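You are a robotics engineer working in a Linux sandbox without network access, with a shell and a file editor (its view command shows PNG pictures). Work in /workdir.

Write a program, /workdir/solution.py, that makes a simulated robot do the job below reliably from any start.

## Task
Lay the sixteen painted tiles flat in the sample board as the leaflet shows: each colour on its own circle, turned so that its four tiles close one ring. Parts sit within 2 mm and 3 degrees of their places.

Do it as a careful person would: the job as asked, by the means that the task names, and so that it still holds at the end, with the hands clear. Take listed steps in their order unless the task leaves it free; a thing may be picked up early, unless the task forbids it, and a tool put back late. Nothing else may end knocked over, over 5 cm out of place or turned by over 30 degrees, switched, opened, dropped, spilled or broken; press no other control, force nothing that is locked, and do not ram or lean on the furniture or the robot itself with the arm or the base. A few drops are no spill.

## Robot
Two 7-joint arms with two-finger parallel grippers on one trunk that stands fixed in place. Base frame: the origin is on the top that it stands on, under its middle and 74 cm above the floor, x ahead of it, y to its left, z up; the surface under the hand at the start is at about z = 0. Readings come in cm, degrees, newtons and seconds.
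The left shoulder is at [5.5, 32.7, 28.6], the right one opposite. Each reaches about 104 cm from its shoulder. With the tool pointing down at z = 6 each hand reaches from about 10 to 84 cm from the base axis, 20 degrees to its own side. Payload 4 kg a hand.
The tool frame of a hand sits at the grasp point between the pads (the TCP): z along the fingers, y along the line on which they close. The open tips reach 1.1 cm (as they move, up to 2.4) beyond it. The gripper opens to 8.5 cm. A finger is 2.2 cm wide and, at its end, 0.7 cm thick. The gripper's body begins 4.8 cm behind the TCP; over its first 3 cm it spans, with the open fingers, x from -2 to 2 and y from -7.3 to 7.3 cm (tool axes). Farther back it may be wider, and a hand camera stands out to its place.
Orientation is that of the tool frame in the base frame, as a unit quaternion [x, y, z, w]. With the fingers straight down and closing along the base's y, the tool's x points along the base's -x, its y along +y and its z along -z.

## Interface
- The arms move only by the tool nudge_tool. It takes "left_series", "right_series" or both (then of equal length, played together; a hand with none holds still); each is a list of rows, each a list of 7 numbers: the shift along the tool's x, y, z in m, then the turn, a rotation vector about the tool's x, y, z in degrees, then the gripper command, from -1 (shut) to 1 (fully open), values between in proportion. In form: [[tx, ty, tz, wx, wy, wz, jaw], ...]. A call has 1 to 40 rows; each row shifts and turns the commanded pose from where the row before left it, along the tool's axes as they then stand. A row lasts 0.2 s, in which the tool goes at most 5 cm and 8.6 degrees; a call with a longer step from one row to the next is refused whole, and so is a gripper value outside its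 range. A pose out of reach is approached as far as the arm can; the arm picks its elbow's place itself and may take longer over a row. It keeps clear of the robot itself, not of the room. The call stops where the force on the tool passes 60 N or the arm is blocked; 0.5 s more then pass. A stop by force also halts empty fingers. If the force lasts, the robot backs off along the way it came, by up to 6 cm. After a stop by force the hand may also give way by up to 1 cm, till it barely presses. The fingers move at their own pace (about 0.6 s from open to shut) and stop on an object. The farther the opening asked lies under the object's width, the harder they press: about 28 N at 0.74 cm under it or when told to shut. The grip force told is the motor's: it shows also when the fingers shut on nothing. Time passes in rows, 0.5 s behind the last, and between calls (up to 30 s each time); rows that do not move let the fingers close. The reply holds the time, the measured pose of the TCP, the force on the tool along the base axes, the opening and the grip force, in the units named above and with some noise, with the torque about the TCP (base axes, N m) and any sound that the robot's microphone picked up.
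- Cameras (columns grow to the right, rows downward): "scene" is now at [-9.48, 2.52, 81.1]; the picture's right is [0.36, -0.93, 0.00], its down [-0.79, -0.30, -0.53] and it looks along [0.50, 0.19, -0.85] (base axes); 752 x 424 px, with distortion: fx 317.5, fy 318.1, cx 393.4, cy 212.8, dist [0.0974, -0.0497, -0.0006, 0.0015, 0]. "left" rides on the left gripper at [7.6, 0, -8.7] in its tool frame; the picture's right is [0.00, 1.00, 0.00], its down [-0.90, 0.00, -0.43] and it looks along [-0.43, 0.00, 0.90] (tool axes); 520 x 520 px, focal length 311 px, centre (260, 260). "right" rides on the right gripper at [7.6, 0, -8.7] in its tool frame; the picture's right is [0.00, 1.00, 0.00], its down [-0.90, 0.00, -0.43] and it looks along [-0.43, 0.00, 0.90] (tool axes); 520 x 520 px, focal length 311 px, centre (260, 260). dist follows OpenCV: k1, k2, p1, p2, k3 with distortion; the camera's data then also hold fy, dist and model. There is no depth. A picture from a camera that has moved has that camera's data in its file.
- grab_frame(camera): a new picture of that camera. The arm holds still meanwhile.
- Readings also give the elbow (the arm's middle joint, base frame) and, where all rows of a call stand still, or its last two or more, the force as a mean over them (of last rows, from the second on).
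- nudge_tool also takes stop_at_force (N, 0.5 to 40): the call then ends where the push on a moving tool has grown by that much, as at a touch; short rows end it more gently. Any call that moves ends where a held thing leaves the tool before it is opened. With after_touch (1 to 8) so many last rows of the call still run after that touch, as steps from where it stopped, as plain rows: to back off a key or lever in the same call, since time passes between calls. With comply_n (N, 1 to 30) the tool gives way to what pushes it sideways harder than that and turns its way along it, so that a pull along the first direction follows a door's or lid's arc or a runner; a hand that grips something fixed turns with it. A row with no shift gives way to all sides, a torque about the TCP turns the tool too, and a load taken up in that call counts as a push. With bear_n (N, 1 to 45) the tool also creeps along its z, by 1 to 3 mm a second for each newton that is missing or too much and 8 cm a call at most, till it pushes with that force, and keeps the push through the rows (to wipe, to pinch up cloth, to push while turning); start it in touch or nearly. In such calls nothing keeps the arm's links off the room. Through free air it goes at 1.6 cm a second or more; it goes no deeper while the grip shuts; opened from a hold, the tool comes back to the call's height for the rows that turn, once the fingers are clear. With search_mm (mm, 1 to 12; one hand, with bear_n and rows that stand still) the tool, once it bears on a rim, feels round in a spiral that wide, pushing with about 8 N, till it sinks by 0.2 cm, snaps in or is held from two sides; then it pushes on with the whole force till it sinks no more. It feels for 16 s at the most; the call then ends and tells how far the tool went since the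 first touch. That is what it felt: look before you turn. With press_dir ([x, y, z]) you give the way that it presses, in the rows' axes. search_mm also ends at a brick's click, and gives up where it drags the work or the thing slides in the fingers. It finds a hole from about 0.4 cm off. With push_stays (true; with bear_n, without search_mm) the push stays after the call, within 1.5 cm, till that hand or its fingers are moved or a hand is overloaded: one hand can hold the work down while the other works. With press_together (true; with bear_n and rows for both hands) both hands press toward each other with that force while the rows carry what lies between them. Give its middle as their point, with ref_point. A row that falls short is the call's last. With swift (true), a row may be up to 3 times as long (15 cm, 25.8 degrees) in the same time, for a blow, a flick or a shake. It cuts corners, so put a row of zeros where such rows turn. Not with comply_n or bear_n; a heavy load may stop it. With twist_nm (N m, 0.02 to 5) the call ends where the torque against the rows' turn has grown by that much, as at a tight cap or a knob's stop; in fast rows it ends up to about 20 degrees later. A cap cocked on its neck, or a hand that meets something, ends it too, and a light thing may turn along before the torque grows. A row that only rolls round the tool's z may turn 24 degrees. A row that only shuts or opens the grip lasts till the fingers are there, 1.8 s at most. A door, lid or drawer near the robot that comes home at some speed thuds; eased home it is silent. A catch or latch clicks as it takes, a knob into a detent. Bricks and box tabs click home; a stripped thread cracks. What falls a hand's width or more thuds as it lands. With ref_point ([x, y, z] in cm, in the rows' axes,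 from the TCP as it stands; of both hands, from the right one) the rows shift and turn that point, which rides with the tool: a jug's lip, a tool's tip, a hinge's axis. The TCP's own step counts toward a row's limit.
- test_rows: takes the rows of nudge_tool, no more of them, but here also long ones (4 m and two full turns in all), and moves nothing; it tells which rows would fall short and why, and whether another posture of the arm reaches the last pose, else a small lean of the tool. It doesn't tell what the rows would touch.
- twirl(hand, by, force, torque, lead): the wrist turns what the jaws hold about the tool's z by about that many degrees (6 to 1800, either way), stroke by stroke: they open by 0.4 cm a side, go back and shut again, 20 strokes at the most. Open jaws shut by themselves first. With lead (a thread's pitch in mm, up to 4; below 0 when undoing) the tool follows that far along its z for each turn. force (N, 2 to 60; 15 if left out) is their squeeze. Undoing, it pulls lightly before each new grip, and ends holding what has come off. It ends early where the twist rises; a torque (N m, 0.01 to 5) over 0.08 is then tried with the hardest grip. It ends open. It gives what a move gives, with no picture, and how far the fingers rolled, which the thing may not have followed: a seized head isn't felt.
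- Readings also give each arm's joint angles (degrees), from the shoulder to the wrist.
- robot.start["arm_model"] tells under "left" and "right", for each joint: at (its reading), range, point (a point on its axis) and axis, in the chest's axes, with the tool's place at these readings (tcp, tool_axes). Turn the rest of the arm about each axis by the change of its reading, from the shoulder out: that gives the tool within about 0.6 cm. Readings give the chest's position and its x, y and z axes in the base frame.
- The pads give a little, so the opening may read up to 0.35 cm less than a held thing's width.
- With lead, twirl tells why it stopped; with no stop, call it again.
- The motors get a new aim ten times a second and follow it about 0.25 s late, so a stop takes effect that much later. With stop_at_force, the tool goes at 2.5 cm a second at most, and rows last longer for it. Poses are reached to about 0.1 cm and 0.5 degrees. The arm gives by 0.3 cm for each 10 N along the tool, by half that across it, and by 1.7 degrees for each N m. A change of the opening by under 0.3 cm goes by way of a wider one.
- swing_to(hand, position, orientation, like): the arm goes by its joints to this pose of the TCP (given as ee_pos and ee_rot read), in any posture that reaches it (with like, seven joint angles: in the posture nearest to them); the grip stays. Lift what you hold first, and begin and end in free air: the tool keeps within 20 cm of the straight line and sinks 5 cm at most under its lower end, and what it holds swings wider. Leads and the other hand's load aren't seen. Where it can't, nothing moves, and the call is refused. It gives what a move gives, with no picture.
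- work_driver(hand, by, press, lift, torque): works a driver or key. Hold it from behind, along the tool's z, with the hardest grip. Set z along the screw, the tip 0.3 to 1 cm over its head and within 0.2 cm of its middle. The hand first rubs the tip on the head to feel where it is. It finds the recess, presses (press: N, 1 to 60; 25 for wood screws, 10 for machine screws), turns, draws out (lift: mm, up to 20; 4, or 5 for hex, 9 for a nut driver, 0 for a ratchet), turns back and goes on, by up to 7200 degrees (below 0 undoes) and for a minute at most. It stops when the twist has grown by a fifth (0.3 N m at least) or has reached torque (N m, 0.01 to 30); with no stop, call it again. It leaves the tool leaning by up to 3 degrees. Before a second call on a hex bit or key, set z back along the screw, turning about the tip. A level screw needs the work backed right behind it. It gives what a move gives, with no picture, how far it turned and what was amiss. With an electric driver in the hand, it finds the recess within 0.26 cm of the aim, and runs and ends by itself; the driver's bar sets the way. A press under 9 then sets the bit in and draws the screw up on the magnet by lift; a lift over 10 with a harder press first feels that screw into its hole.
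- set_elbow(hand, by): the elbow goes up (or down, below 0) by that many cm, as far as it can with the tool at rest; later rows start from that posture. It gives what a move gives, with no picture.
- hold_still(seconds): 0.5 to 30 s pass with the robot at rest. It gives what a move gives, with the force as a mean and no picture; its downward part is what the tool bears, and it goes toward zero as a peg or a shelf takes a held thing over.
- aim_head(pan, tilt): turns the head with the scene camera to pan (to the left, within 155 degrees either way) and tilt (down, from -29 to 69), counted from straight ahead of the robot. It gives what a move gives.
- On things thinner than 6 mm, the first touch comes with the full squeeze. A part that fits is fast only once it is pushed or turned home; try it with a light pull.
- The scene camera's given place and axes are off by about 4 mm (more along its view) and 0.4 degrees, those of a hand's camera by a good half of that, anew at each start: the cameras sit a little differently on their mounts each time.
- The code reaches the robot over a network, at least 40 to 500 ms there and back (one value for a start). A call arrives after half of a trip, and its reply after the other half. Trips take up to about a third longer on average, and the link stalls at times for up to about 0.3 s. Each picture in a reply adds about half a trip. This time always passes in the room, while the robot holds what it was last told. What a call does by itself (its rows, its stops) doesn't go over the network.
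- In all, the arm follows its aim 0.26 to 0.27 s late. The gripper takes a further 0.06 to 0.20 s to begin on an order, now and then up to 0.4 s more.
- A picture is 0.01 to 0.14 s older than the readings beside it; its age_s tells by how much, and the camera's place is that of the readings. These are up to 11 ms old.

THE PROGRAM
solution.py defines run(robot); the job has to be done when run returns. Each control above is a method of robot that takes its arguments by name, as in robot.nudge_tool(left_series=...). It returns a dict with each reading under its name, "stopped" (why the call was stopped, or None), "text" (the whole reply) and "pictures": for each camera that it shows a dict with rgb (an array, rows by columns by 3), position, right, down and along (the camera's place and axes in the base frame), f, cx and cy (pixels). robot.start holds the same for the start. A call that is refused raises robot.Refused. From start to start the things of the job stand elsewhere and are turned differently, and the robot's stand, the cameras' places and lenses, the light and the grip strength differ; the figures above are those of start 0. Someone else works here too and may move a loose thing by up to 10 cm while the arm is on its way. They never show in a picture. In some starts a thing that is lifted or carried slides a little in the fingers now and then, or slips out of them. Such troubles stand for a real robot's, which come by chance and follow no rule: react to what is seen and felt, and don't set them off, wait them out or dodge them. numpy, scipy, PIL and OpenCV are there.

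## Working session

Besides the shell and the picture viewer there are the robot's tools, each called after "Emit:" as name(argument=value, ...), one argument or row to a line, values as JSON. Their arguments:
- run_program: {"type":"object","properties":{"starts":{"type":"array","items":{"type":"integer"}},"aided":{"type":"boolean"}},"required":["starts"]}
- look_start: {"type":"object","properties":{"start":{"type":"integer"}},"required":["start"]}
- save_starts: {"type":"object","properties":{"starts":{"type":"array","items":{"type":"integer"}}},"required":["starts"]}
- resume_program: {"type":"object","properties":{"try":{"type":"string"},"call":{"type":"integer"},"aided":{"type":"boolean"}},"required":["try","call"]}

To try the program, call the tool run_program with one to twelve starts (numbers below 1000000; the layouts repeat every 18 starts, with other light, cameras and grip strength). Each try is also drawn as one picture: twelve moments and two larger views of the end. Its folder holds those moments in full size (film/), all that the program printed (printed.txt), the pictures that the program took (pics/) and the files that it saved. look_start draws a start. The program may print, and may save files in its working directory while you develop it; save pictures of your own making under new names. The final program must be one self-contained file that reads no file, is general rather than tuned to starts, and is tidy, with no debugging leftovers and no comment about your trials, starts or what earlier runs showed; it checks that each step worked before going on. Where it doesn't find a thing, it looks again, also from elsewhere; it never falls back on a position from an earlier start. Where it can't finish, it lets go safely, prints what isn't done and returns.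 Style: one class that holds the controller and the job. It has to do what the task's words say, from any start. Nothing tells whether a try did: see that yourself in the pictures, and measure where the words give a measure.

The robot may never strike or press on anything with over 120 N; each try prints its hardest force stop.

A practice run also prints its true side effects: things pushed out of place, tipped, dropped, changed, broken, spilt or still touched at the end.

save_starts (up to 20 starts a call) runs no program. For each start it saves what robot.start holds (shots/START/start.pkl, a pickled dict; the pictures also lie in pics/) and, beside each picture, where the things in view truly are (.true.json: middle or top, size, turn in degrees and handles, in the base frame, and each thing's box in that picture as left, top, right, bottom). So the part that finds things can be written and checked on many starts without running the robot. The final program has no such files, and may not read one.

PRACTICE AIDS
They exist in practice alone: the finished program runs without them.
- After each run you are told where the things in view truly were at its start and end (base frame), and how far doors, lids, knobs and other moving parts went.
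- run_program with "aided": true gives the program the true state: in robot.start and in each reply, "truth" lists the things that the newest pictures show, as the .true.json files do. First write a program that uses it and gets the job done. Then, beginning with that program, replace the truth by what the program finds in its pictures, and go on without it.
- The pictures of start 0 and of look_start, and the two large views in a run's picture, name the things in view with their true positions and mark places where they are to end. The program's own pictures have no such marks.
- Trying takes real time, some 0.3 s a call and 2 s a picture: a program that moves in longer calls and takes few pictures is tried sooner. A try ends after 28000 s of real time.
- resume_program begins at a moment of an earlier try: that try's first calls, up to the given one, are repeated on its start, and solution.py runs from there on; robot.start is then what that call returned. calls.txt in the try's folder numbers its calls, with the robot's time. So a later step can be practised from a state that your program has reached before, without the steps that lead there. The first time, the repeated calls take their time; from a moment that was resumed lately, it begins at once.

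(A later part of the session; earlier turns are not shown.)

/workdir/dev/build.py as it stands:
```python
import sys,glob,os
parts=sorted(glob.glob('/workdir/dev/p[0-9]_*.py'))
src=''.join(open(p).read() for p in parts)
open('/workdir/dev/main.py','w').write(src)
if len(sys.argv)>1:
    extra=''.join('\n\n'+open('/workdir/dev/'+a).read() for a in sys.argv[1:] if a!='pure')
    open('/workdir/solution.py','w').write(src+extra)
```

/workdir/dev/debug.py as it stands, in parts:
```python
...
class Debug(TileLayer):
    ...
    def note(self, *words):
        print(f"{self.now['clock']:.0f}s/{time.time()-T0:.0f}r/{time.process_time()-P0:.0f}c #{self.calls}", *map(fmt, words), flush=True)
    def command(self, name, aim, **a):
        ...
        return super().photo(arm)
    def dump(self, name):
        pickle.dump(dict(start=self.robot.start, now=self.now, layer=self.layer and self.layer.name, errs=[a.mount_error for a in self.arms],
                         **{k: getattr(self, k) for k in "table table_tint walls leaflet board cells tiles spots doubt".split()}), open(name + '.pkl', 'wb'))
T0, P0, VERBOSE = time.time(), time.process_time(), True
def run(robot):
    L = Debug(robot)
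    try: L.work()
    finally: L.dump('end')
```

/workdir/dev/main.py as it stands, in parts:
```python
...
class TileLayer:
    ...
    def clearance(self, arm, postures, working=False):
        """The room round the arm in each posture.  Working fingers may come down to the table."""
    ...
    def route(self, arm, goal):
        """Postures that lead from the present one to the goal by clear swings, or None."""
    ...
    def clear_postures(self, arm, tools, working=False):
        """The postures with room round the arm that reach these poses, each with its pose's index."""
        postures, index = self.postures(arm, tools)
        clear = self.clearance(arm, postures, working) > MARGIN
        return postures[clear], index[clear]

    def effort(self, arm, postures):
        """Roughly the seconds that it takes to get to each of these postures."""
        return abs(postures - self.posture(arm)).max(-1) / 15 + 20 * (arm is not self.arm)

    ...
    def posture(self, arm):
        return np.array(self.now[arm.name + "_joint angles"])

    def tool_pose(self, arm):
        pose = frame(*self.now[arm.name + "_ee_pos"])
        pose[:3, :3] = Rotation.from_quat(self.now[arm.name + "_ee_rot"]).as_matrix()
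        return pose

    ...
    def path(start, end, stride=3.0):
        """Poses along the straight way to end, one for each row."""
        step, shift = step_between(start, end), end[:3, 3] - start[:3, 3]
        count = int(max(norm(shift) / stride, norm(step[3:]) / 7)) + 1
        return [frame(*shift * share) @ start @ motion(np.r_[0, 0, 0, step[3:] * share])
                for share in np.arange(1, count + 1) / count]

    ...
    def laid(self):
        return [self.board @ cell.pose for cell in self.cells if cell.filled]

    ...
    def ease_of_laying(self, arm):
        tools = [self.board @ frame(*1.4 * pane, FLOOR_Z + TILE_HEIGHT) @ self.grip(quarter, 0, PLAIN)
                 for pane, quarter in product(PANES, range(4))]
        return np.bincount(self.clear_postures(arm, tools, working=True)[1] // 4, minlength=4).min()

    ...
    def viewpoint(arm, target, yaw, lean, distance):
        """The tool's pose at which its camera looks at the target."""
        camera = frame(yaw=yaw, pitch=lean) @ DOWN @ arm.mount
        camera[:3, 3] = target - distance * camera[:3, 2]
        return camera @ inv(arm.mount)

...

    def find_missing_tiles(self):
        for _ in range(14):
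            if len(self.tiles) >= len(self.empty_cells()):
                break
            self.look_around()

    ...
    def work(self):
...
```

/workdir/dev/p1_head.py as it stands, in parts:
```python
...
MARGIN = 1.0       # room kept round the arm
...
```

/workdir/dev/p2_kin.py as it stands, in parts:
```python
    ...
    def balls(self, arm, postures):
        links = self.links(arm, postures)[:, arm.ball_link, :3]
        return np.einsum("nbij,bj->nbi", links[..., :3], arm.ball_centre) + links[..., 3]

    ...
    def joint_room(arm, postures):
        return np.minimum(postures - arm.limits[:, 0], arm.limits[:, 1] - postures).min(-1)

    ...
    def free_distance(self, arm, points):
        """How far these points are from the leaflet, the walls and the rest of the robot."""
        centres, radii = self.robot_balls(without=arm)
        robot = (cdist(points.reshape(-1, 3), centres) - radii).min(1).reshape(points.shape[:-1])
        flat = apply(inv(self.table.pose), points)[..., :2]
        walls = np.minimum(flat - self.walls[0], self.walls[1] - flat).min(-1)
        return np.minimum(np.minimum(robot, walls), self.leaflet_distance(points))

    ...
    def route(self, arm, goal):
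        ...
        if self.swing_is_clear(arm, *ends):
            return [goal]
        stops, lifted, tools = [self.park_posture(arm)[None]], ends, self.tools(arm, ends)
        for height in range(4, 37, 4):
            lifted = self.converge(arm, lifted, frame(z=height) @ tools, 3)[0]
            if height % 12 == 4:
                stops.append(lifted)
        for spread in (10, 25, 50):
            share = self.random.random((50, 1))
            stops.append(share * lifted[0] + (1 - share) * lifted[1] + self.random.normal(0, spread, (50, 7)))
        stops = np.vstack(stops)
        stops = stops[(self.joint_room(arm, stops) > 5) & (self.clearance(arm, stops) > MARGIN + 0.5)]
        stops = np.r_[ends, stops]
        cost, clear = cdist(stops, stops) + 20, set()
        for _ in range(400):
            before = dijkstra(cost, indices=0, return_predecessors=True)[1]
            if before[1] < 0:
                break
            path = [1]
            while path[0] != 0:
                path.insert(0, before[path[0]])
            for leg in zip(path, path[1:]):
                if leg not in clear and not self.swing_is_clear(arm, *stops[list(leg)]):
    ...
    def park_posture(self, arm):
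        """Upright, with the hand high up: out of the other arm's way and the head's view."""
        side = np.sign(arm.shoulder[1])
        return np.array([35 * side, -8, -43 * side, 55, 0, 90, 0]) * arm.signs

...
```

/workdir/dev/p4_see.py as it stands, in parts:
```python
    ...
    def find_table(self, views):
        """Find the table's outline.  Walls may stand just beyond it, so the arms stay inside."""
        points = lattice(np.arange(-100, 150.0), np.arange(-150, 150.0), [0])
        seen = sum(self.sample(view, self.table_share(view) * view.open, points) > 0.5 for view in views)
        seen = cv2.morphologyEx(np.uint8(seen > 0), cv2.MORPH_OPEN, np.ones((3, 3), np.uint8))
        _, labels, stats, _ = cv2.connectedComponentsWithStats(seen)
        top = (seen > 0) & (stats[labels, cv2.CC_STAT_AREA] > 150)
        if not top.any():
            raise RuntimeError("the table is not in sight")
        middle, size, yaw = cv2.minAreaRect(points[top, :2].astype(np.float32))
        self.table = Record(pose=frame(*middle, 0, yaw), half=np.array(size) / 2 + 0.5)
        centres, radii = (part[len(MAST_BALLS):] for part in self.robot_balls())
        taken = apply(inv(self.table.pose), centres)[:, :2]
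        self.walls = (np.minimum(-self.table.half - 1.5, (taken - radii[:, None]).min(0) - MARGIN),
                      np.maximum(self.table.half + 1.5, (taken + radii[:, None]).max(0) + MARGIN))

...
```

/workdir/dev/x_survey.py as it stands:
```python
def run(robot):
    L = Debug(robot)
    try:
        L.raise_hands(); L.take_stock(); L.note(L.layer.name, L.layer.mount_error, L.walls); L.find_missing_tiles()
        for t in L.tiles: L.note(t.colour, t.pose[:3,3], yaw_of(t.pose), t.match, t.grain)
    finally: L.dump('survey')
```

Emit:
run_program(
  starts=[0],
)

```text
start 0: the program crashed; ended at 30 s after 9 calls; force stops 0; side effects: none; picture: runs/007_start0/film.png
truly, at the start (base frame, cm): sample board middle [46.0, 1.7, 1.1], turned 0.0 degrees; orange tile middle [76.1, -9.0, 0.5], turned 9.0 degrees; orange tile middle [27.2, -3.3, 0.5], turned 52.0 degrees; orange tile middle [15.7, 21.3, 0.5], turned -149.0 degrees; orange tile middle [77.8, 16.7, 0.5], turned -78.0 degrees; blue tile middle [10.5, 9.8, 0.5], turned -58.0 degrees; blue tile middle [36.9, -20.6, 0.5], turned 115.0 degrees; blue tile middle [7.1, -24.2, 0.5], turned 177.0 degrees; blue tile middle [47.9, -21.9, 0.5], turned -89.0 degrees; green tile middle [72.5, 4.1, 0.5], turned 98.0 degrees; green tile middle [21.2, 11.8, 0.5], turned -12.0 degrees; green tile middle [13.8, -2.0, 0.5], turned -71.0 degrees; green tile middle [76.2, -21.4, 0.5], turned 135.0 degrees; grey tile middle [59.8, -25.1, 0.5], turned -6.0 degrees; grey tile middle [86.2, 3.0, 0.5], turned -29.0 degrees; grey tile middle [66.9, 12.6, 0.5], turned -59.0 degrees
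truly, at the end (base frame, cm): sample board middle [46.0, 1.7, 1.1], turned 0.0 degrees; orange tile middle [76.1, -9.0, 0.5], turned 9.0 degrees; orange tile middle [27.2, -3.3, 0.5], turned 52.0 degrees; orange tile middle [15.7, 21.3, 0.5], turned -149.0 degrees; orange tile middle [77.8, 16.7, 0.5], turned -78.0 degrees; blue tile middle [10.5, 9.8, 0.5], turned -58.0 degrees; blue tile middle [36.9, -20.6, 0.5], turned 115.0 degrees; blue tile middle [7.1, -24.2, 0.5], turned 177.0 degrees; blue tile middle [47.9, -21.9, 0.5], turned -89.0 degrees; green tile middle [72.5, 4.1, 0.5], turned 98.0 degrees; green tile middle [21.2, 11.8, 0.5], turned -12.0 degrees; green tile middle [13.8, -2.0, 0.5], turned -71.0 degrees; green tile middle [76.2, -21.4, 0.5], turned 135.0 degrees; grey tile middle [59.8, -25.1, 0.5], turned -6.0 degrees; grey tile middle [86.2, 3.0, 0.5], turned -29.0 degrees; grey tile middle [66.9, 12.6, 0.5], turned -59.0 degrees
3s/3r/0c #1    nudge_tool right [ 42.75 -17.    46.  ] err [ 0.1  -0.04 -0.03  0.    0.    0.  ] dq 0 dt 2.700 None 8.520 [ -6.  18. -46.  62.  13. 105. 145.]
7s/8r/0c #2    nudge_tool left [37.37 33.51 46.  ] err [ 0.02  0.01 -0.15 -0.11  0.    0.  ] dq 0 dt 4.100 None 8.500 [-115.  -22.  -75.   76.  -23.  109. -146.]
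18s/22r/0c #4    swing_to left [44.02 23.67 67.33] err [ 0.01  0.03 -0.05  0.05 -0.11 -0.16] dq 0.700 dt 9.300 None 8.500 [-35.  -8. -44.  54.   0.  90.  -0.]
23s/28r/0c #5    swing_to right [24.17 12.33 65.44] err [ 0.05  0.01 -0.02 -0.    0.09 -0.18] dq 0.266 dt 5.200 None 8.520 [ 35.  13. -61.  43.  30.  94.  67.]
28s/33r/0c #6    swing_to right [ 44.02 -23.67  67.32] err [-0.01  0.05  0.03 -0.18 -0.38 -0.13] dq 3.500 dt 4.500 None 8.520 [-32.  -7. -42.  55.   2.  90.  -1.]
29s/38r/1c #7 board score 1.277
29s/39r/2c #7 leaflet score 0.965 0 [46.  20.5  0. ] 358.500
Traceback (most recent call last):
  File "solution.py", line 1255, in run
    L.raise_hands(); L.take_stock(); L.note(L.layer.name, L.layer.mount_error, L.walls); L.find_missing_tiles()
                     ~~~~~~~~~~~~^^
  File "solution.py", line 977, in take_stock
    self.measure_board()
    ~~~~~~~~~~~~~~~~~~^^
  File "solution.py", line 1006, in measure_board
    view = self.look_from(arm, [tool for tool in tools if all(gap(tool, seen.tool)[1] > 55 for seen in views)])
  File "solution.py", line 997, in look_from
    self.travel(postures[(self.effort(arm, postures) + 20 / self.clearance(arm, postures).clip(0, 5)).argmin()])
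    ~~~~~~~~~~~^^^^^^^^^^^^^^^^^^^^^^^^^^^^^^^^^^^^^^^^^^^^^^^^^^^^^^^^^^^^^^^^^^^^^^^^^^^^^^^^^^^^^^^^^^^^^^^^^
  File "solution.py", line 454, in travel
    raise RuntimeError(f"the {self.arm.name} arm found no free way")
RuntimeError: the right arm found no free way
```

```bash
cd /workdir; wc dev/main.py; ls -R runs/007_start0 | head -30; cat > dev/load.py <<'EOF'
import sys,pickle,json,time,glob; sys.path.insert(0,'/workdir/dev')
from main import *
np.set_printoptions(suppress=True,precision=2,linewidth=200)
def load(path,cls=TileLayer):
    d=pickle.load(open(path,'rb')); L=cls(Record(start=d['start'])); L.now=d['now']
    for k in "table table_tint walls leaflet board cells tiles spots doubt".split(): setattr(L,k,d[k])
    for a,e in zip(L.arms,d['errs']):
        a.mount_error=e; a.aim=L.tool_pose(a)
        if a.name==d['layer']: L.layer=L.arm=a
    return L
EOF
cat > /tmp/t.py <<'EOF'
import sys; sys.path.insert(0,'/workdir/dev')
from load import *
L=load(glob.glob('/workdir/runs/007_start0/**/survey.pkl',recursive=True)[0])
arm=L.layer; print(arm.name,[L.ease_of_laying(a) for a in L.arms],L.walls,L.table.pose, L.posture(arm))
tools = [L.viewpoint(arm, L.board[:3, 3], yaw, lean, 29) for yaw, lean in product(range(0, 360, 15), (10, 25, 40))]
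P=L.clear_postures(arm,tools)[0]
g=P[(L.effort(arm, P) + 20 / L.clearance(arm, P).clip(0, 5)).argmin()]; print(g)
c=np.linspace(L.posture(arm),g,20); print(L.clearance(arm,c))
print(L.route(arm,g))
EOF
python3 /tmp/t.py
```

```text
 1220  7568 66165 dev/main.py
runs/007_start0:
calls.txt
film
film.png
pics
printed.txt
solution.py
survey.pkl

runs/007_start0/film:
00_0s.png
01_7s.png
02_7s.png
03_9s.png
04_9s.png
05_18s.png
06_18s.png
07_28s.png
08_28s.png
09_30s.png
10_30s.png
11_30s.png

runs/007_start0/pics:
000_left.json
000_left.png
000_right.json
000_right.png
000_scene.json
000_scene.png
right [np.int64(116), np.int64(102)] (array([-41.76, -62.5 ]), array([41.5, 62.5])) [[ 0.  -1.   0.  47.5]
 [ 1.   0.   0.   0.5]
 [-0.   0.   1.   0. ]
 [ 0.   0.   0.   1. ]] [-31.5  -7.2 -41.8  54.5   2.2  90.5  -1.2]
[ 23.9   37.28 -23.76  82.18   8.13  56.34  43.52]
[ 3.13  2.82  1.9   1.13  0.53  0.1  -0.16 -0.23 -0.13  0.15  0.61  1.24  2.04  2.97  3.16  3.38  3.62  3.88  4.16  4.46]
None
```

View /workdir/runs/007_start0/film.png

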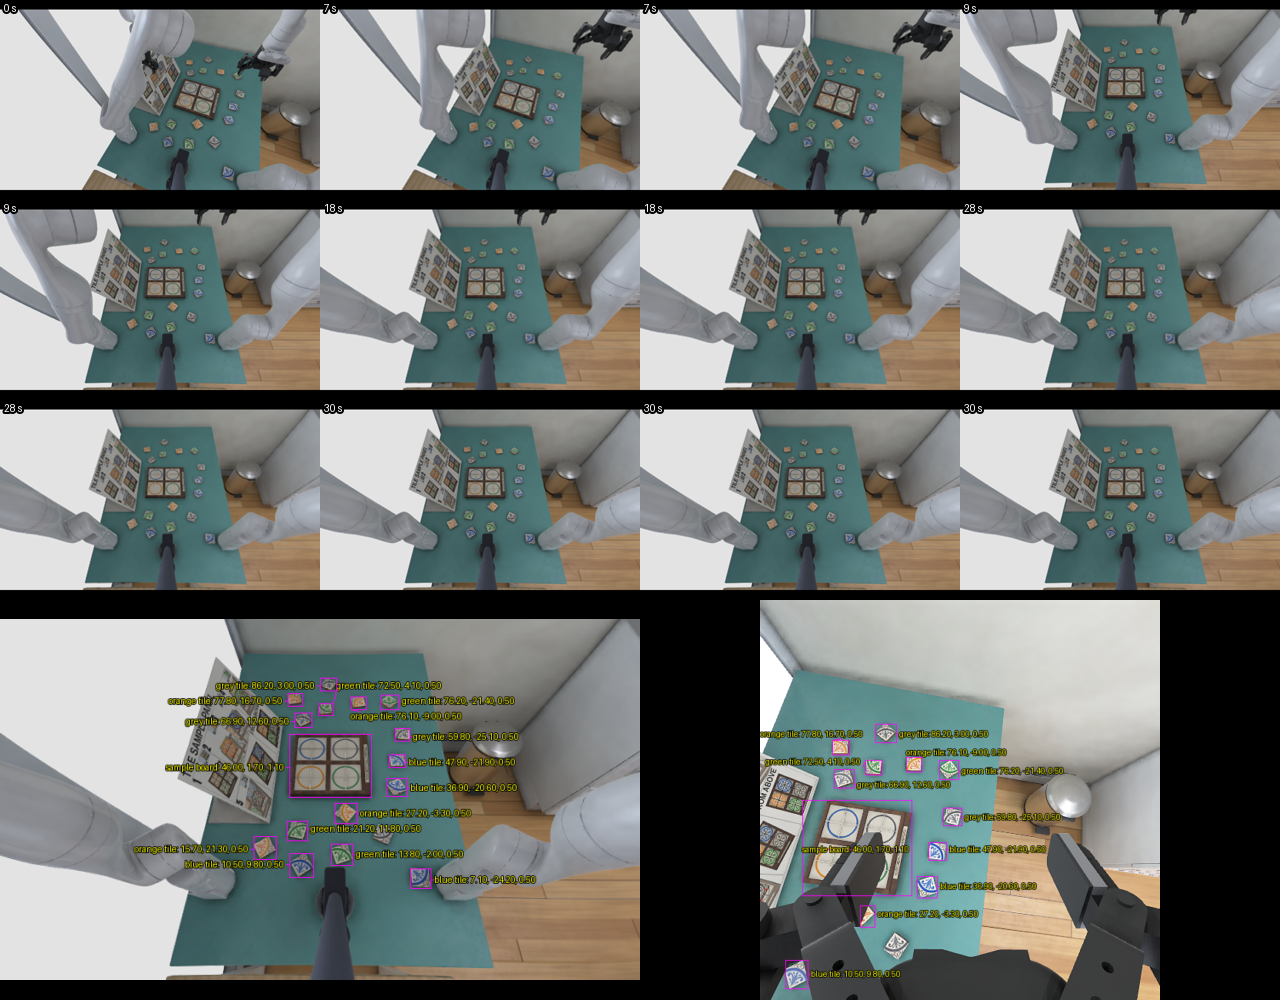

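```bash
cd /workdir; cat >> /tmp/t.py <<'EOF'
B=L.balls(arm,c[7:8])[0]; print(np.c_[B,L.free_distance(arm,B)-arm.ball_radius,arm.ball_link][6:])
orig=L.swing_is_clear; n=[0]
def f(a,s,e):
    r=orig(a,s,e); n[0]+=1
    if n[0]<12: print(s.round(),e.round(),r)
    return r
L.swing_is_clear=f; L.route(arm,g); print(n, arm.signs)
EOF
python3 /tmp/t.py | tail -48
```

```text
 [ 1.   0.   0.   0.5]
 [-0.   0.   1.   0. ]
 [ 0.   0.   0.   1. ]] [-31.5  -7.2 -41.8  54.5   2.2  90.5  -1.2]
[ 23.9   37.28 -23.76  82.18   8.13  56.34  43.52]
[ 3.13  2.82  1.9   1.13  0.53  0.1  -0.16 -0.23 -0.13  0.15  0.61  1.24  2.04  2.97  3.16  3.38  3.62  3.88  4.16  4.46]
None
[[  7.16 -33.24  35.91   2.42   2.  ]
 [  8.1  -33.42  41.83   2.83   2.  ]
 [  9.04 -33.61  47.75   2.75   2.  ]
 [  9.28 -33.87  53.78   2.49   3.  ]
 [ 10.22 -34.05  59.71   2.2    3.  ]
 [ 11.01 -34.21  64.64   1.65   3.  ]
 [ 11.02 -32.38  70.47   3.78   3.  ]
 [ 12.78 -36.39  70.07  -0.23   3.  ]
 [ 17.47 -32.13  72.17   3.93   4.  ]
 [ 22.77 -29.98  73.99   6.68   4.  ]
 [ 28.07 -27.84  75.82   9.32   4.  ]
 [ 33.37 -25.69  77.65  11.36   5.  ]
 [ 39.07 -21.77  79.83  15.29   5.  ]
 [ 40.21 -24.54  79.78  12.51   5.  ]
 [ 41.87 -22.15  75.57  14.91   6.  ]
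 [ 44.14 -21.13  71.23  16.13   6.  ]
 [ 46.4  -20.1   66.89  17.15   6.  ]
 [ 50.59 -19.18  70.37  19.08   7.  ]
 [ 48.04 -15.63  69.88  22.63   7.  ]
 [ 51.31 -16.55  65.95  22.5    7.  ]
 [ 54.48 -14.38  65.23  23.98   7.  ]
 [ 45.26 -21.47  61.86  17.79   7.  ]
 [ 48.42 -19.05  62.93  18.01   7.  ]
 [ 50.1  -18.29  59.72  19.37   7.  ]
 [ 53.73 -21.67  58.51  17.08   7.  ]
 [ 48.28 -14.09  57.46  24.67   7.  ]
 [ 54.95 -20.37  55.31  18.98   7.  ]
 [ 50.31 -13.92  54.41  25.44   7.  ]
 [ 55.92 -19.3   52.73  20.66   7.  ]
 [ 51.97 -13.81  51.96  26.15   7.  ]]
[-32.  -7. -42.  54.   2.  90.  -1.] [ 24.  37. -24.  82.   8.  56.  44.] False
[-32.  -7. -42.  54.   2.  90.  -1.] [ 24.  37. -24.  82.   8.  56.  44.] False
[-32.  -7. -42.  54.   2.  90.  -1.] [ 24.  35. -24.  78.   7.  62.  44.] False
[-32.  -7. -42.  54.   2.  90.  -1.] [-35.  -8. -43.  55.  -0.  90.  -0.] True
[-35.  -8. -43.  55.  -0.  90.  -0.] [ 24.  37. -24.  82.   8.  56.  44.] False
[-32.  -7. -42.  54.   2.  90.  -1.] [ 25.  31. -25.  62.   6.  82.  44.] False
[-35.  -8. -43.  55.  -0.  90.  -0.] [ 24.  35. -24.  78.   7.  62.  44.] False
[-35.  -8. -43.  55.  -0.  90.  -0.] [ 25.  31. -25.  62.   6.  82.  44.] False
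[-32.  -7. -42.  54.   2.  90.  -1.] [ 30.  35. -24.  32.   7. 108.  43.] False
[-35.  -8. -43.  55.  -0.  90.  -0.] [ 30.  35. -24.  32.   7. 108.  43.] False
[-32.  -7. -42.  54.   2.  90.  -1.] [ 52.  14. -56.  14.  50.  96.  10.] True
[25] [ 1.  1. -1.  1. -1.  1. -1.]
```

```bash
cd /workdir; cat > dev/ed.py <<'EOF'
def sub(path, old, new):
    path='/workdir/dev/'+path; s=open(path).read(); assert s.count(old)==1,(path,old,s.count(old)); open(path,'w').write(s.replace(old,new))
def between(path,a,b,new):
    path='/workdir/dev/'+path; s=open(path).read(); i=s.index(a); j=s.index(b,i) if b else len(s); open(path,'w').write(s[:i]+new+s[j:])
EOF
cd dev; python3 - <<'EOF'
from ed import *
k='p2_kin.py'
sub(k,'np.array([35 * side, -8, -43 * side, 55, 0, 90, 0]) * arm.signs','np.array([-40 * side, 11, 36 * side, 42, 0, 85, 0]) * arm.signs')
sub(k,'''            share = self.random.random((50, 1))
            stops.append(share * lifted[0] + (1 - share) * lifted[1] + self.random.normal(0, spread, (50, 7)))
        stops = np.vstack(stops)
        stops = stops[(self.joint_room(arm, stops) > 5) & (self.clearance(arm, stops) > MARGIN + 0.5)]
        stops = np.r_[ends, stops]
''','''            share = self.random.random((200, 1))
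            stops.append(share * lifted[0] + (1 - share) * lifted[1] + self.random.normal(0, spread, (200, 7)))
        stops = np.vstack([ends] + [some[(self.joint_room(arm, some) > 5)
                                         & (self.clearance(arm, some) > MARGIN + 0.5)][:40] for some in stops])
''')
sub(k,'for _ in range(400):','for _ in range(1000):')
sub('p4_see.py','-self.table.half - 1.5','-self.table.half - 2.3')
sub('p4_see.py','self.table.half + 1.5','self.table.half + 2.3')
EOF
cd ..; python3 dev/build.py debug.py x_survey.py; python3 -c "import solution"
```

```text
(no output)
```

Emit:
run_program(
  starts=[0,2,13],
)

```text
start 0: the program ran to its end; ended at 79 s after 23 calls; force stops 0; side effects: none; picture: runs/008_start0/film.png
truly, at the start (base frame, cm): sample board middle [46.0, 1.7, 1.1], turned 0.0 degrees; orange tile middle [76.1, -9.0, 0.5], turned 9.0 degrees; orange tile middle [27.2, -3.3, 0.5], turned 52.0 degrees; orange tile middle [15.7, 21.3, 0.5], turned -149.0 degrees; orange tile middle [77.8, 16.7, 0.5], turned -78.0 degrees; blue tile middle [10.5, 9.8, 0.5], turned -58.0 degrees; blue tile middle [36.9, -20.6, 0.5], turned 115.0 degrees; blue tile middle [7.1, -24.2, 0.5], turned 177.0 degrees; blue tile middle [47.9, -21.9, 0.5], turned -89.0 degrees; green tile middle [72.5, 4.1, 0.5], turned 98.0 degrees; green tile middle [21.2, 11.8, 0.5], turned -12.0 degrees; green tile middle [13.8, -2.0, 0.5], turned -71.0 degrees; green tile middle [76.2, -21.4, 0.5], turned 135.0 degrees; grey tile middle [59.8, -25.1, 0.5], turned -6.0 degrees; grey tile middle [86.2, 3.0, 0.5], turned -29.0 degrees; grey tile middle [66.9, 12.6, 0.5], turned -59.0 degrees
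truly, at the end (base frame, cm): sample board middle [46.0, 1.7, 1.1], turned 0.0 degrees; orange tile middle [76.1, -9.0, 0.5], turned 9.0 degrees; orange tile middle [27.2, -3.3, 0.5], turned 52.0 degrees; orange tile middle [15.7, 21.3, 0.5], turned -149.0 degrees; orange tile middle [77.8, 16.7, 0.5], turned -78.0 degrees; blue tile middle [10.5, 9.8, 0.5], turned -58.0 degrees; blue tile middle [36.9, -20.6, 0.5], turned 115.0 degrees; blue tile middle [7.1, -24.2, 0.5], turned 177.0 degrees; blue tile middle [47.9, -21.9, 0.5], turned -89.0 degrees; green tile middle [72.5, 4.1, 0.5], turned 98.0 degrees; green tile middle [21.2, 11.8, 0.5], turned -12.0 degrees; green tile middle [13.8, -2.0, 0.5], turned -71.0 degrees; green tile middle [76.2, -21.4, 0.5], turned 135.0 degrees; grey tile middle [59.8, -25.1, 0.5], turned -6.0 degrees; grey tile middle [86.2, 3.0, 0.5], turned -29.0 degrees; grey tile middle [66.9, 12.6, 0.5], turned -59.0 degrees
.59 18.9 ] err [-0.04  0.04  0.09  0.01 -0.08 -0.24] dq 0.625 dt 12.500 None 8.520 [ 68.  68.  49.  40.  -0.  72. -79.]
57s/74r/12c #15 tiles 8 laid 0 [[grey [66.86 12.62  0.9 ] -59.186 0.977] [green [72.54  4.09  0.9 ] 98.443 0.983] [green [ 76.14 -21.38   0.9 ] 134.702 0.984] [orange [76.1  -9.03  0.9 ] 9.050 0.975] [grey [86.21  2.94  0.9 ] -29.518 0.981] [orange [77.87 16.68  0.9 ] -77.562 0.976]]
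62s/78r/12c #16    swing_to right [ 60.43 -26.26  27.38] err [ 0.05  0.02  0.05  0.05 -0.34  0.22] dq 2.385 dt 5.000 None 8.520 [ 39.  44.  58.  63. -24.  88. -84.]
62s/81r/14c #17 tiles 10 laid 0 [[grey [ 59.76 -25.02   0.9 ] -6.176 0.980] [blue [ 47.79 -21.86   0.9 ] -88.637 0.984] [green [ 76.2  -21.37   0.9 ] 134.780 0.985] [blue [ 36.81 -20.53   0.9 ] 114.507 0.981]]
69s/87r/15c #18    swing_to right [10.52  1.94 26.88] err [-0.03 -0.   -0.01 -0.04  0.07 -0.06] dq 0.501 dt 6.800 None 8.520 [ 92.   4.  -0. 112.  13.  58. -65.]
69s/91r/16c #19 tiles 15 laid 0 [[blue [10.49  9.88  0.9 ] -57.771 0.980] [orange [27.17 -3.37  0.9 ] 51.639 0.979] [green [21.22 11.84  0.9 ] -12.500 0.978] [green [13.71 -1.96  0.9 ] -71.032 0.973] [grey [ 19.95 -14.91   0.9 ] 153.757 0.979] [orange [15.75 21.37  0.9 ] -148.925 0.949]]
78s/99r/17c #20    swing_to right [  8.64 -15.57  16.47] err [ 0.01 -0.02 -0.02 -0.09  0.12 -0.13] dq 0.910 dt 8.900 None 8.520 [ 105.   31.   28.  117.   -5.   77. -164.]
78s/102r/17c #21 tiles 16 laid 0 [[blue [  7.09 -24.21   0.9 ] 177.280 0.974]]
78s/102r/17c #21 grey [66.86 12.62  0.9 ] -59.186 0.977 0.096
78s/102r/17c #21 green [72.54  4.09  0.9 ] 98.443 0.983 0.104
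78s/102r/17c #21 orange [76.1  -9.03  0.9 ] 9.050 0.975 0.125
78s/102r/17c #21 grey [86.21  2.94  0.9 ] -29.518 0.981 0.124
78s/102r/17c #21 orange [77.87 16.68  0.9 ] -77.562 0.976 0.107
78s/102r/17c #21 grey [ 59.76 -25.02   0.9 ] -6.176 0.980 0.121
78s/102r/17c #21 blue [ 47.79 -21.86   0.9 ] -88.637 0.984 0.129
78s/102r/17c #21 green [ 76.2  -21.37   0.9 ] 134.780 0.985 0.133
78s/102r/17c #21 blue [ 36.81 -20.53   0.9 ] 114.507 0.981 0.145
78s/102r/17c #21 blue [10.49  9.88  0.9 ] -57.771 0.980 0.119
78s/102r/17c #21 orange [27.17 -3.37  0.9 ] 51.639 0.979 0.127
78s/102r/17c #21 green [21.22 11.84  0.9 ] -12.500 0.978 0.121
78s/102r/17c #21 green [13.71 -1.96  0.9 ] -71.032 0.973 0.120
78s/102r/17c #21 grey [ 19.95 -14.91   0.9 ] 153.757 0.979 0.135
78s/102r/17c #21 orange [15.75 21.37  0.9 ] -148.925 0.949 0.129
78s/102r/17c #21 blue [  7.09 -24.21   0.9 ] 177.280 0.974 0.093

start 2: the program ran to its end; ended at 66 s after 20 calls; force stops 0; side effects: none; picture: runs/008_start2/film.png
truly, at the start (base frame, cm): sample board middle [28.6, 15.4, 1.1], turned -87.0 degrees; orange tile middle [21.1, -5.3, 0.5], turned 24.0 degrees; orange tile middle [27.0, 33.4, 0.5], turned -173.0 degrees; orange tile middle [33.5, 50.2, 0.5], turned 130.0 degrees; orange tile middle [29.9, -5.2, 0.5], turned -52.0 degrees; blue tile middle [43.8, 49.5, 0.5], turned 54.0 degrees; blue tile middle [51.8, -20.4, 0.5], turned 123.0 degrees; green tile middle [39.2, -17.3, 0.5], turned 21.0 degrees; green tile middle [43.7, 33.7, 0.5], turned 68.0 degrees; green tile middle [23.5, 43.8, 0.5], turned 153.0 degrees; green tile middle [3.2, -14.9, 0.5], turned 41.0 degrees; grey tile middle [39.7, -6.7, 0.5], turned -66.0 degrees; grey tile middle [19.6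, -33.1, 0.5], turned 30.0 degrees; grey tile middle [22.0, -15.1, 0.5], turned -83.0 degrees; grey tile middle [15.6, 37.7, 0.5], turned 90.0 degrees; leaflet middle [60.7, 11.3, 13.3], turned -91.0 degrees
truly, at the end (base frame, cm): sample board middle [28.6, 15.4, 1.1], turned -87.0 degrees; orange tile middle [21.1, -5.3, 0.5], turned 24.0 degrees; orange tile middle [27.0, 33.4, 0.5], turned -173.0 degrees; orange tile middle [33.5, 50.2, 0.5], turned 130.0 degrees; orange tile middle [29.9, -5.2, 0.5], turned -52.0 degrees; blue tile middle [43.8, 49.5, 0.5], turned 54.0 degrees; blue tile middle [51.8, -20.4, 0.5], turned 123.0 degrees; green tile middle [39.2, -17.3, 0.5], turned 21.0 degrees; green tile middle [43.7, 33.7, 0.5], turned 68.0 degrees; green tile middle [23.5, 43.8, 0.5], turned 153.0 degrees; green tile middle [3.2, -14.9, 0.5], turned 41.0 degrees; grey tile middle [39.7, -6.7, 0.5], turned -66.0 degrees; grey tile middle [19.6, -33.1, 0.5], turned 30.0 degrees; grey tile middle [22.0, -15.1, 0.5], turned -83.0 degrees; grey tile middle [15.6, 37.7, 0.5], turned 90.0 degrees; leaflet middle [60.7, 11.3, 13.3], turned -91.0 degrees
aid 0 [[orange [27.11 33.59  0.9 ] -173.722 0.948]]
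40s/57r/10c #12 right [ 0.24 -0.07  0.31 -0.06  0.11  0.1 ] [[-62.71 -42.45] [62.71 42.45]]
51s/67r/11c #13    swing_to right [ 21.53 -15.61  27.84] err [-0.03  0.02  0.01  0.02  0.23  0.09] dq 0.923 dt 11.900 None 8.530 [  74.   -3.    1.  119.   20.   74. -124.]
51s/70r/12c #14 tiles 10 laid 0 [[orange [21.19 -5.15  0.9 ] 23.499 0.976] [blue [ 51.9  -20.47   0.9 ] 122.599 0.983] [green [ 39.25 -17.35   0.9 ] 21.251 0.987] [grey [ 22.05 -15.01   0.9 ] -82.953 0.979] [green [  3.25 -14.67   0.9 ] 40.604 0.984] [grey [ 19.47 -32.99   0.9 ] 30.163 0.980] [grey [39.87 -6.67  0.9 ] -66.552 0.980] [orange [30.06 -5.07  0.9 ] -52.487 0.977]]
60s/77r/13c #15    swing_to right [21.05 41.28 19.22] err [-0.06  0.03 -0.01 -0.12 -0.1  -0.08] dq 4.721 dt 8.100 None 8.530 [ 74.  43.  -3.  90.  60.  -7. -53.]
60s/80r/14c #16 tiles 15 laid 0 [[blue [43.76 49.39  0.9 ] 53.732 0.981] [blue [14.62 47.92  0.9 ] -115.034 0.982] [grey [15.55 37.76  0.9 ] 89.797 0.978] [blue [21.99 58.32  0.9 ] -51.454 0.980] [green [23.48 43.87  0.9 ] 152.811 0.985] [orange [33.51 50.14  0.9 ] 129.913 0.977]]
65s/85r/15c #17    swing_to right [38.82 28.53 20.03] err [ 0.01  0.02 -0.02  0.1  -0.03  0.22] dq 0.415 dt 5.300 None 8.530 [ 50.  40. -23.  84.  39.  29. -37.]
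65s/88r/16c #18 tiles 16 laid 0 [[green [43.68 33.68  0.9 ] 68.041 0.981] [orange [33.57 50.32  0.9 ] 129.991 0.973] [green [23.5  44.04  0.9 ] 152.815 0.979] [blue [43.87 49.56  0.9 ] 53.712 0.979]]
65s/88r/16c #18 orange [27.11 33.59  0.9 ] -173.722 0.948 0.120
65s/88r/16c #18 orange [21.19 -5.15  0.9 ] 23.499 0.976 0.129
65s/88r/16c #18 blue [ 51.9  -20.47   0.9 ] 122.599 0.983 0.150
65s/88r/16c #18 green [ 39.25 -17.35   0.9 ] 21.251 0.987 0.130
65s/88r/16c #18 grey [ 22.05 -15.01   0.9 ] -82.953 0.979 0.122
65s/88r/16c #18 green [  3.25 -14.67   0.9 ] 40.604 0.984 0.139
65s/88r/16c #18 grey [ 19.47 -32.99   0.9 ] 30.163 0.980 0.131
65s/88r/16c #18 grey [39.87 -6.67  0.9 ] -66.552 0.980 0.136
65s/88r/16c #18 orange [30.06 -5.07  0.9 ] -52.487 0.977 0.130
65s/88r/16c #18 blue [14.62 47.92  0.9 ] -115.034 0.982 0.101
65s/88r/16c #18 grey [15.55 37.76  0.9 ] 89.797 0.978 0.097
65s/88r/16c #18 blue [21.99 58.32  0.9 ] -51.454 0.980 0.113
65s/88r/16c #18 green [43.68 33.68  0.9 ] 68.041 0.981 0.099
65s/88r/16c #18 orange [33.57 50.32  0.9 ] 129.991 0.973 0.120
65s/88r/16c #18 green [23.5  44.04  0.9 ] 152.815 0.979 0.120
65s/88r/16c #18 blue [43.87 49.56  0.9 ] 53.712 0.979 0.117

start 13: the program ran to its end; ended at 69 s after 24 calls; force stops 0; side effects: none; picture: runs/008_start13/film.png
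truly, at the start (base frame, cm): sample board middle [46.8, -3.8, 1.1], turned 93.0 degrees; orange tile middle [87.2, -3.6, 0.5], turned -173.0 degrees; orange tile middle [20.0, 2.1, 0.5], turned 17.0 degrees; orange tile middle [9.5, -6.4, 0.5], turned 126.0 degrees; orange tile middle [67.8, -22.4, 0.5], turned 84.0 degrees; blue tile middle [38.3, 15.0, 0.5], turned 110.0 degrees; blue tile middle [27.0, -10.9, 0.5], turned -42.0 degrees; blue tile middle [20.1, -23.8, 0.5], turned -6.0 degrees; blue tile middle [82.4, 19.6, 0.5], turned 130.0 degrees; green tile middle [71.2, 15.1, 0.5], turned 3.0 degrees; green tile middle [14.1, 25.3, 0.5], turned 118.0 degrees; green tile middle [26.6, 10.4, 0.5], turned 88.0 degrees; green tile middle [66.2, 6.1, 0.5], turned 150.0 degrees; grey tile middle [66.6, -6.4, 0.5], turned -84.0 degrees; grey tile middle [75.3, -0.1, 0.5], turned -28.0 degrees; grey tile middle [48.4, 15.6, 0.5], turned 90.0 degrees
truly, at the end (base frame, cm): sample board middle [46.8, -3.8, 1.1], turned 93.0 degrees; orange tile middle [87.2, -3.6, 0.5], turned -173.0 degrees; orange tile middle [20.0, 2.1, 0.5], turned 17.0 degrees; orange tile middle [9.5, -6.4, 0.5], turned 126.0 degrees; orange tile middle [67.8, -22.4, 0.5], turned 84.0 degrees; blue tile middle [38.3, 15.0, 0.5], turned 110.0 degrees; blue tile middle [27.0, -10.9, 0.5], turned -42.0 degrees; blue tile middle [20.1, -23.8, 0.5], turned -6.0 degrees; blue tile middle [82.4, 19.6, 0.5], turned 130.0 degrees; green tile middle [71.2, 15.1, 0.5], turned 3.0 degrees; green tile middle [14.1, 25.3, 0.5], turned 118.0 degrees; green tile middle [26.6, 10.4, 0.5], turned 88.0 degrees; green tile middle [66.2, 6.1, 0.5], turned 150.0 degrees; grey tile middle [66.6, -6.4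, 0.5], turned -84.0 degrees; grey tile middle [75.3, -0.1, 0.5], turned -28.0 degrees; grey tile middle [48.4, 15.6, 0.5], turned 90.0 degrees
99.   36.   76.   96.  -20.   92. -134.]
54s/73r/12c #16 tiles 9 laid 0 [[grey [28.71  1.51  0.9 ] -178.443 0.970] [blue [38.42 15.05  0.9 ] 110.109 0.980] [green [14.13 25.42  0.9 ] 117.694 0.978] [green [26.68 10.47  0.9 ] 88.451 0.982] [orange [19.99  2.19  0.9 ] 17.539 0.970] [orange [ 9.53 -6.36  0.9 ] 126.542 0.911]]
60s/79r/13c #17    swing_to left [66.24 -6.15 22.62] err [-0.05  0.02  0.   -0.   -0.22  0.08] dq 1.279 dt 6.500 None 8.520 [ 60.  64.  48.  35.  -6.  80. -75.]
60s/82r/14c #18 tiles 14 laid 0 [[orange [87.31 -3.56  0.9 ] -172.479 0.967] [green [71.25 15.27  0.9 ] 3.193 0.966] [green [66.21  6.18  0.9 ] 150.137 0.980] [grey [66.68 -6.33  0.9 ] -83.753 0.964] [grey [75.34  0.04  0.9 ] -27.714 0.969] [blue [82.47 19.74  0.9 ] 129.827 0.952]]
64s/86r/15c #19    swing_to left [ 55.98 -25.28  14.41] err [-0.09 -0.    0.    0.05  0.03  0.12] dq 0.798 dt 4.100 None 8.520 [ 83.  72.  47.  47.  10.  56. -84.]
64s/88r/16c #20 tiles 15 laid 0 [[orange [87.35 -3.47  0.9 ] -172.549 0.964] [grey [75.38  0.13  0.9 ] -27.794 0.958] [grey [66.7  -6.25  0.9 ] -83.770 0.957] [orange [ 67.85 -22.29   0.9 ] 83.674 0.969]]
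68s/92r/16c #21    swing_to left [ 24.33 -22.22  23.44] err [-0.05 -0.03 -0.04 -0.06  0.08 -0.24] dq 0.660 dt 3.900 None 8.520 [ 85.  41.  20.  62.  -6.  78. -86.]
68s/95r/17c #22 tiles 16 laid 0 [[blue [ 20.11 -23.72   0.9 ] -5.822 0.981] [grey [28.77  1.64  0.9 ] -178.507 0.960] [blue [ 27.12 -10.81   0.9 ] -41.750 0.978] [orange [ 9.58 -6.23  0.9 ] 126.518 0.953]]
68s/95r/17c #22 grey [48.45 15.73  0.9 ] 90.521 0.953 0.102
68s/95r/17c #22 blue [38.42 15.05  0.9 ] 110.109 0.980 0.124
68s/95r/17c #22 green [14.13 25.42  0.9 ] 117.694 0.978 0.130
68s/95r/17c #22 green [26.68 10.47  0.9 ] 88.451 0.982 0.117
68s/95r/17c #22 orange [19.99  2.19  0.9 ] 17.539 0.970 0.123
68s/95r/17c #22 green [71.25 15.27  0.9 ] 3.193 0.966 0.128
68s/95r/17c #22 green [66.21  6.18  0.9 ] 150.137 0.980 0.114
68s/95r/17c #22 blue [82.47 19.74  0.9 ] 129.827 0.952 0.144
68s/95r/17c #22 orange [87.35 -3.47  0.9 ] -172.549 0.964 0.153
68s/95r/17c #22 grey [75.38  0.13  0.9 ] -27.794 0.958 0.135
68s/95r/17c #22 grey [66.7  -6.25  0.9 ] -83.770 0.957 0.110
68s/95r/17c #22 orange [ 67.85 -22.29   0.9 ] 83.674 0.969 0.093
68s/95r/17c #22 blue [ 20.11 -23.72   0.9 ] -5.822 0.981 0.110
68s/95r/17c #22 grey [28.77  1.64  0.9 ] -178.507 0.960 0.126
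68s/95r/17c #22 blue [ 27.12 -10.81   0.9 ] -41.750 0.978 0.109
68s/95r/17c #22 orange [ 9.58 -6.23  0.9 ] 126.518 0.953 0.132
```

```bash
cd /workdir; cd dev; python3 - <<'EOF'
from ed import *
sub('debug.py','*map(fmt, words), flush=True)','*map(fmt, words), flush=True, file=LOG)')
sub('debug.py','T0, P0, VERBOSE =','LOG = open("log.txt", "w")\nT0, P0, VERBOSE =')
sub('debug.py','''    try: L.work()
''','''    try: L.work(); print(len(L.laid()), "laid", round(time.time()-T0), "s real", round(time.process_time()-P0), "s cpu")
''')
sub('debug.py','''    def dump(self''','''    def find_missing_tiles(self):
        first = not hasattr(self, 'dumped'); super().find_missing_tiles()
        if first: self.dumped = True; self.dump('survey')
    def dump(self''')
EOF
cd ..; python3 dev/build.py debug.py; (cd /tmp; python3 -c "import sys; sys.path.insert(0,'/workdir'); import solution")
```

```text
(no output)
```

Emit:
run_program(
  starts=[0],
)

```text
start 0: the program ran to its end; ended at 35 s after 10 calls; force stops 0; side effects: none; picture: runs/009_start0/film.png
truly, at the start (base frame, cm): sample board middle [46.0, 1.7, 1.1], turned 0.0 degrees; orange tile middle [76.1, -9.0, 0.5], turned 9.0 degrees; orange tile middle [27.2, -3.3, 0.5], turned 52.0 degrees; orange tile middle [15.7, 21.3, 0.5], turned -149.0 degrees; orange tile middle [77.8, 16.7, 0.5], turned -78.0 degrees; blue tile middle [10.5, 9.8, 0.5], turned -58.0 degrees; blue tile middle [36.9, -20.6, 0.5], turned 115.0 degrees; blue tile middle [7.1, -24.2, 0.5], turned 177.0 degrees; blue tile middle [47.9, -21.9, 0.5], turned -89.0 degrees; green tile middle [72.5, 4.1, 0.5], turned 98.0 degrees; green tile middle [21.2, 11.8, 0.5], turned -12.0 degrees; green tile middle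 [13.8, -2.0, 0.5], turned -71.0 degrees; green tile middle [76.2, -21.4, 0.5], turned 135.0 degrees; grey tile middle [59.8, -25.1, 0.5], turned -6.0 degrees; grey tile middle [86.2, 3.0, 0.5], turned -29.0 degrees; grey tile middle [66.9, 12.6, 0.5], turned -59.0 degrees
truly, at the end (base frame, cm): sample board middle [46.0, 1.7, 1.1], turned 0.0 degrees; orange tile middle [76.1, -9.0, 0.5], turned 9.0 degrees; orange tile middle [27.2, -3.3, 0.5], turned 52.0 degrees; orange tile middle [15.7, 21.3, 0.5], turned -149.0 degrees; orange tile middle [77.8, 16.7, 0.5], turned -78.0 degrees; blue tile middle [10.5, 9.8, 0.5], turned -58.0 degrees; blue tile middle [36.9, -20.6, 0.5], turned 115.0 degrees; blue tile middle [7.1, -24.2, 0.5], turned 177.0 degrees; blue tile middle [47.9, -21.9, 0.5], turned -89.0 degrees; green tile middle [72.5, 4.1, 0.5], turned 98.0 degrees; green tile middle [21.2, 11.8, 0.5], turned -12.0 degrees; green tile middle [13.8, -2.0, 0.5], turned -71.0 degrees; green tile middle [76.2, -21.4, 0.5], turned 135.0 degrees; grey tile middle [59.8, -25.1, 0.5], turned -6.0 degrees; grey tile middle [86.2, 3.0, 0.5], turned -29.0 degrees; grey tile middle [66.9, 12.6, 0.5], turned -59.0 degrees
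Trouble: the right arm found no free way
Not done: 4 orange, 4 blue, 4 green, 4 grey tiles
0 laid 44 s real 0 s cpu
```

```bash
cd /workdir; cat runs/009_start0/log.txt; head -12 runs/008_start0/printed.txt
```

```text
3s/3r/0c #1    nudge_tool right [ 42.75 -17.    46.  ] err [ 0.15 -0.04 -0.03  0.    0.    0.  ] dq 0 dt 2.700 None 8.520 [ -6.  18. -46.  62.  13. 105. 145.]
7s/8r/0c #2    nudge_tool left [37.37 33.51 46.  ] err [-0.03 -0.01 -0.13 -0.11  0.    0.  ] dq 0 dt 4.000 None 8.500 [-115.  -22.  -75.   76.  -23.  109. -146.]
13s/17r/0c #4    swing_to left [36.62  3.97 72.8 ] err [ 0.01  0.01 -0.01 -0.08  0.08  0.19] dq 4.285 dt 4.600 None 8.500 [ -83.  -15.  -58.   50.  -72.  107. -105.]
17s/21r/0c #5    swing_to left [-1.33 -2.29 91.45] err [ 0.02 -0.04 -0.1   0.17  0.06  0.  ] dq 7.470 dt 3.700 None 8.500 [ -53.  -10.  -40.   24. -122.  110.  -61.]
24s/31r/0c #6    swing_to left [58.63 24.12 67.35] err [-0.02  0.    0.04 -0.09 -0.02 -0.2 ] dq 4.600 dt 7.400 None 8.500 [37. 11. 31. 42.  2. 85. -1.]
33s/41r/0c #7    swing_to right [ 58.62 -24.12  67.35] err [ 0.01 -0.02  0.    0.01 -0.03  0.06] dq 6.100 dt 8.500 None 8.520 [36. 11. 30. 42.  2. 85. -1.]
34s/43r/0c #8    swing_to right [ 58.62 -24.12  67.35] err [ 0.01 -0.02  0.02  0.05 -0.02 -0.05] dq 6.100 dt 1.200 None 8.520 [36. 11. 30. 42.  2. 85. -1.]
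35s/44r/0c #9    swing_to right [ 58.62 -24.12  67.35] err [ 0.01 -0.03  0.02  0.05 -0.02 -0.05] dq 6.100 dt 1.200 None 8.520 [36. 11. 30. 42.  2. 85. -1.]
3s/3r/0c #1    nudge_tool right [ 42.75 -17.    46.  ] err [ 0.1  -0.04 -0.02  0.    0.    0.  ] dq 0 dt 2.800 None 8.520 [ -6.  18. -46.  62.  13. 105. 145.]
7s/6r/0c #2    nudge_tool left [37.37 33.51 46.  ] err [-0.03  0.05 -0.14 -0.   -0.   -0.11] dq 0 dt 4.000 None 8.500 [-115.  -22.  -75.   76.  -23.  108. -146.]
13s/15r/0c #4    swing_to left [39.   13.57 73.6 ] err [-0.   -0.05 -0.    0.04 -0.07 -0.01] dq 3.274 dt 4.800 None 8.500 [-76. -12. -56.  39. -45. 107. -92.]
20s/21r/0c #5    swing_to left [58.63 24.12 67.35] err [-0.    0.05  0.02 -0.23 -0.12  0.12] dq 5.600 dt 6.300 None 8.500 [36. 11. 30. 42.  2. 85. -1.]
28s/30r/0c #6    swing_to right [ 58.62 -24.12  67.35] err [-0.02 -0.04 -0.02 -0.05 -0.03 -0.09] dq 2.400 dt 8.500 None 8.520 [39. 11. 34. 42.  1. 85. -0.]
30s/34r/1c #7 board score 1.273
30s/35r/2c #7 leaflet score 0.961 0 [46.  20.5  0. ] 358.500
35s/40r/2c #8    swing_to right [48.71  2.11 18.05] err [-0.05  0.01  0.02  0.08  0.17 -0.12] dq 2.128 dt 5.900 None 8.520 [ 69.  40.  43.  83. -21.  60. -40.]
40s/46r/3c #10    swing_to right [47.52  0.82 18.05] err [-0.    0.01  0.05 -0.   -0.01 -0.02] dq 2.822 dt 4.400 None 8.520 [ 76.  55.  72.  75. -42.  84. -85.]
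44s/51r/3c #12    swing_to right [45.81  1.21 18.05] err [ 0.02  0.01  0.02 -0.02 -0.07  0.01] dq 4.006 dt 4.700 None 8.520 [  73.   63.   83.   70.  -56.  101. -138.]
44s/53r/3c #13 board fit [45.74  2.34] -0.401 684 2283 1.793
44s/53r/3c #13 board fit [45.97  2.52] -0.231 2070 2310 0.228
```

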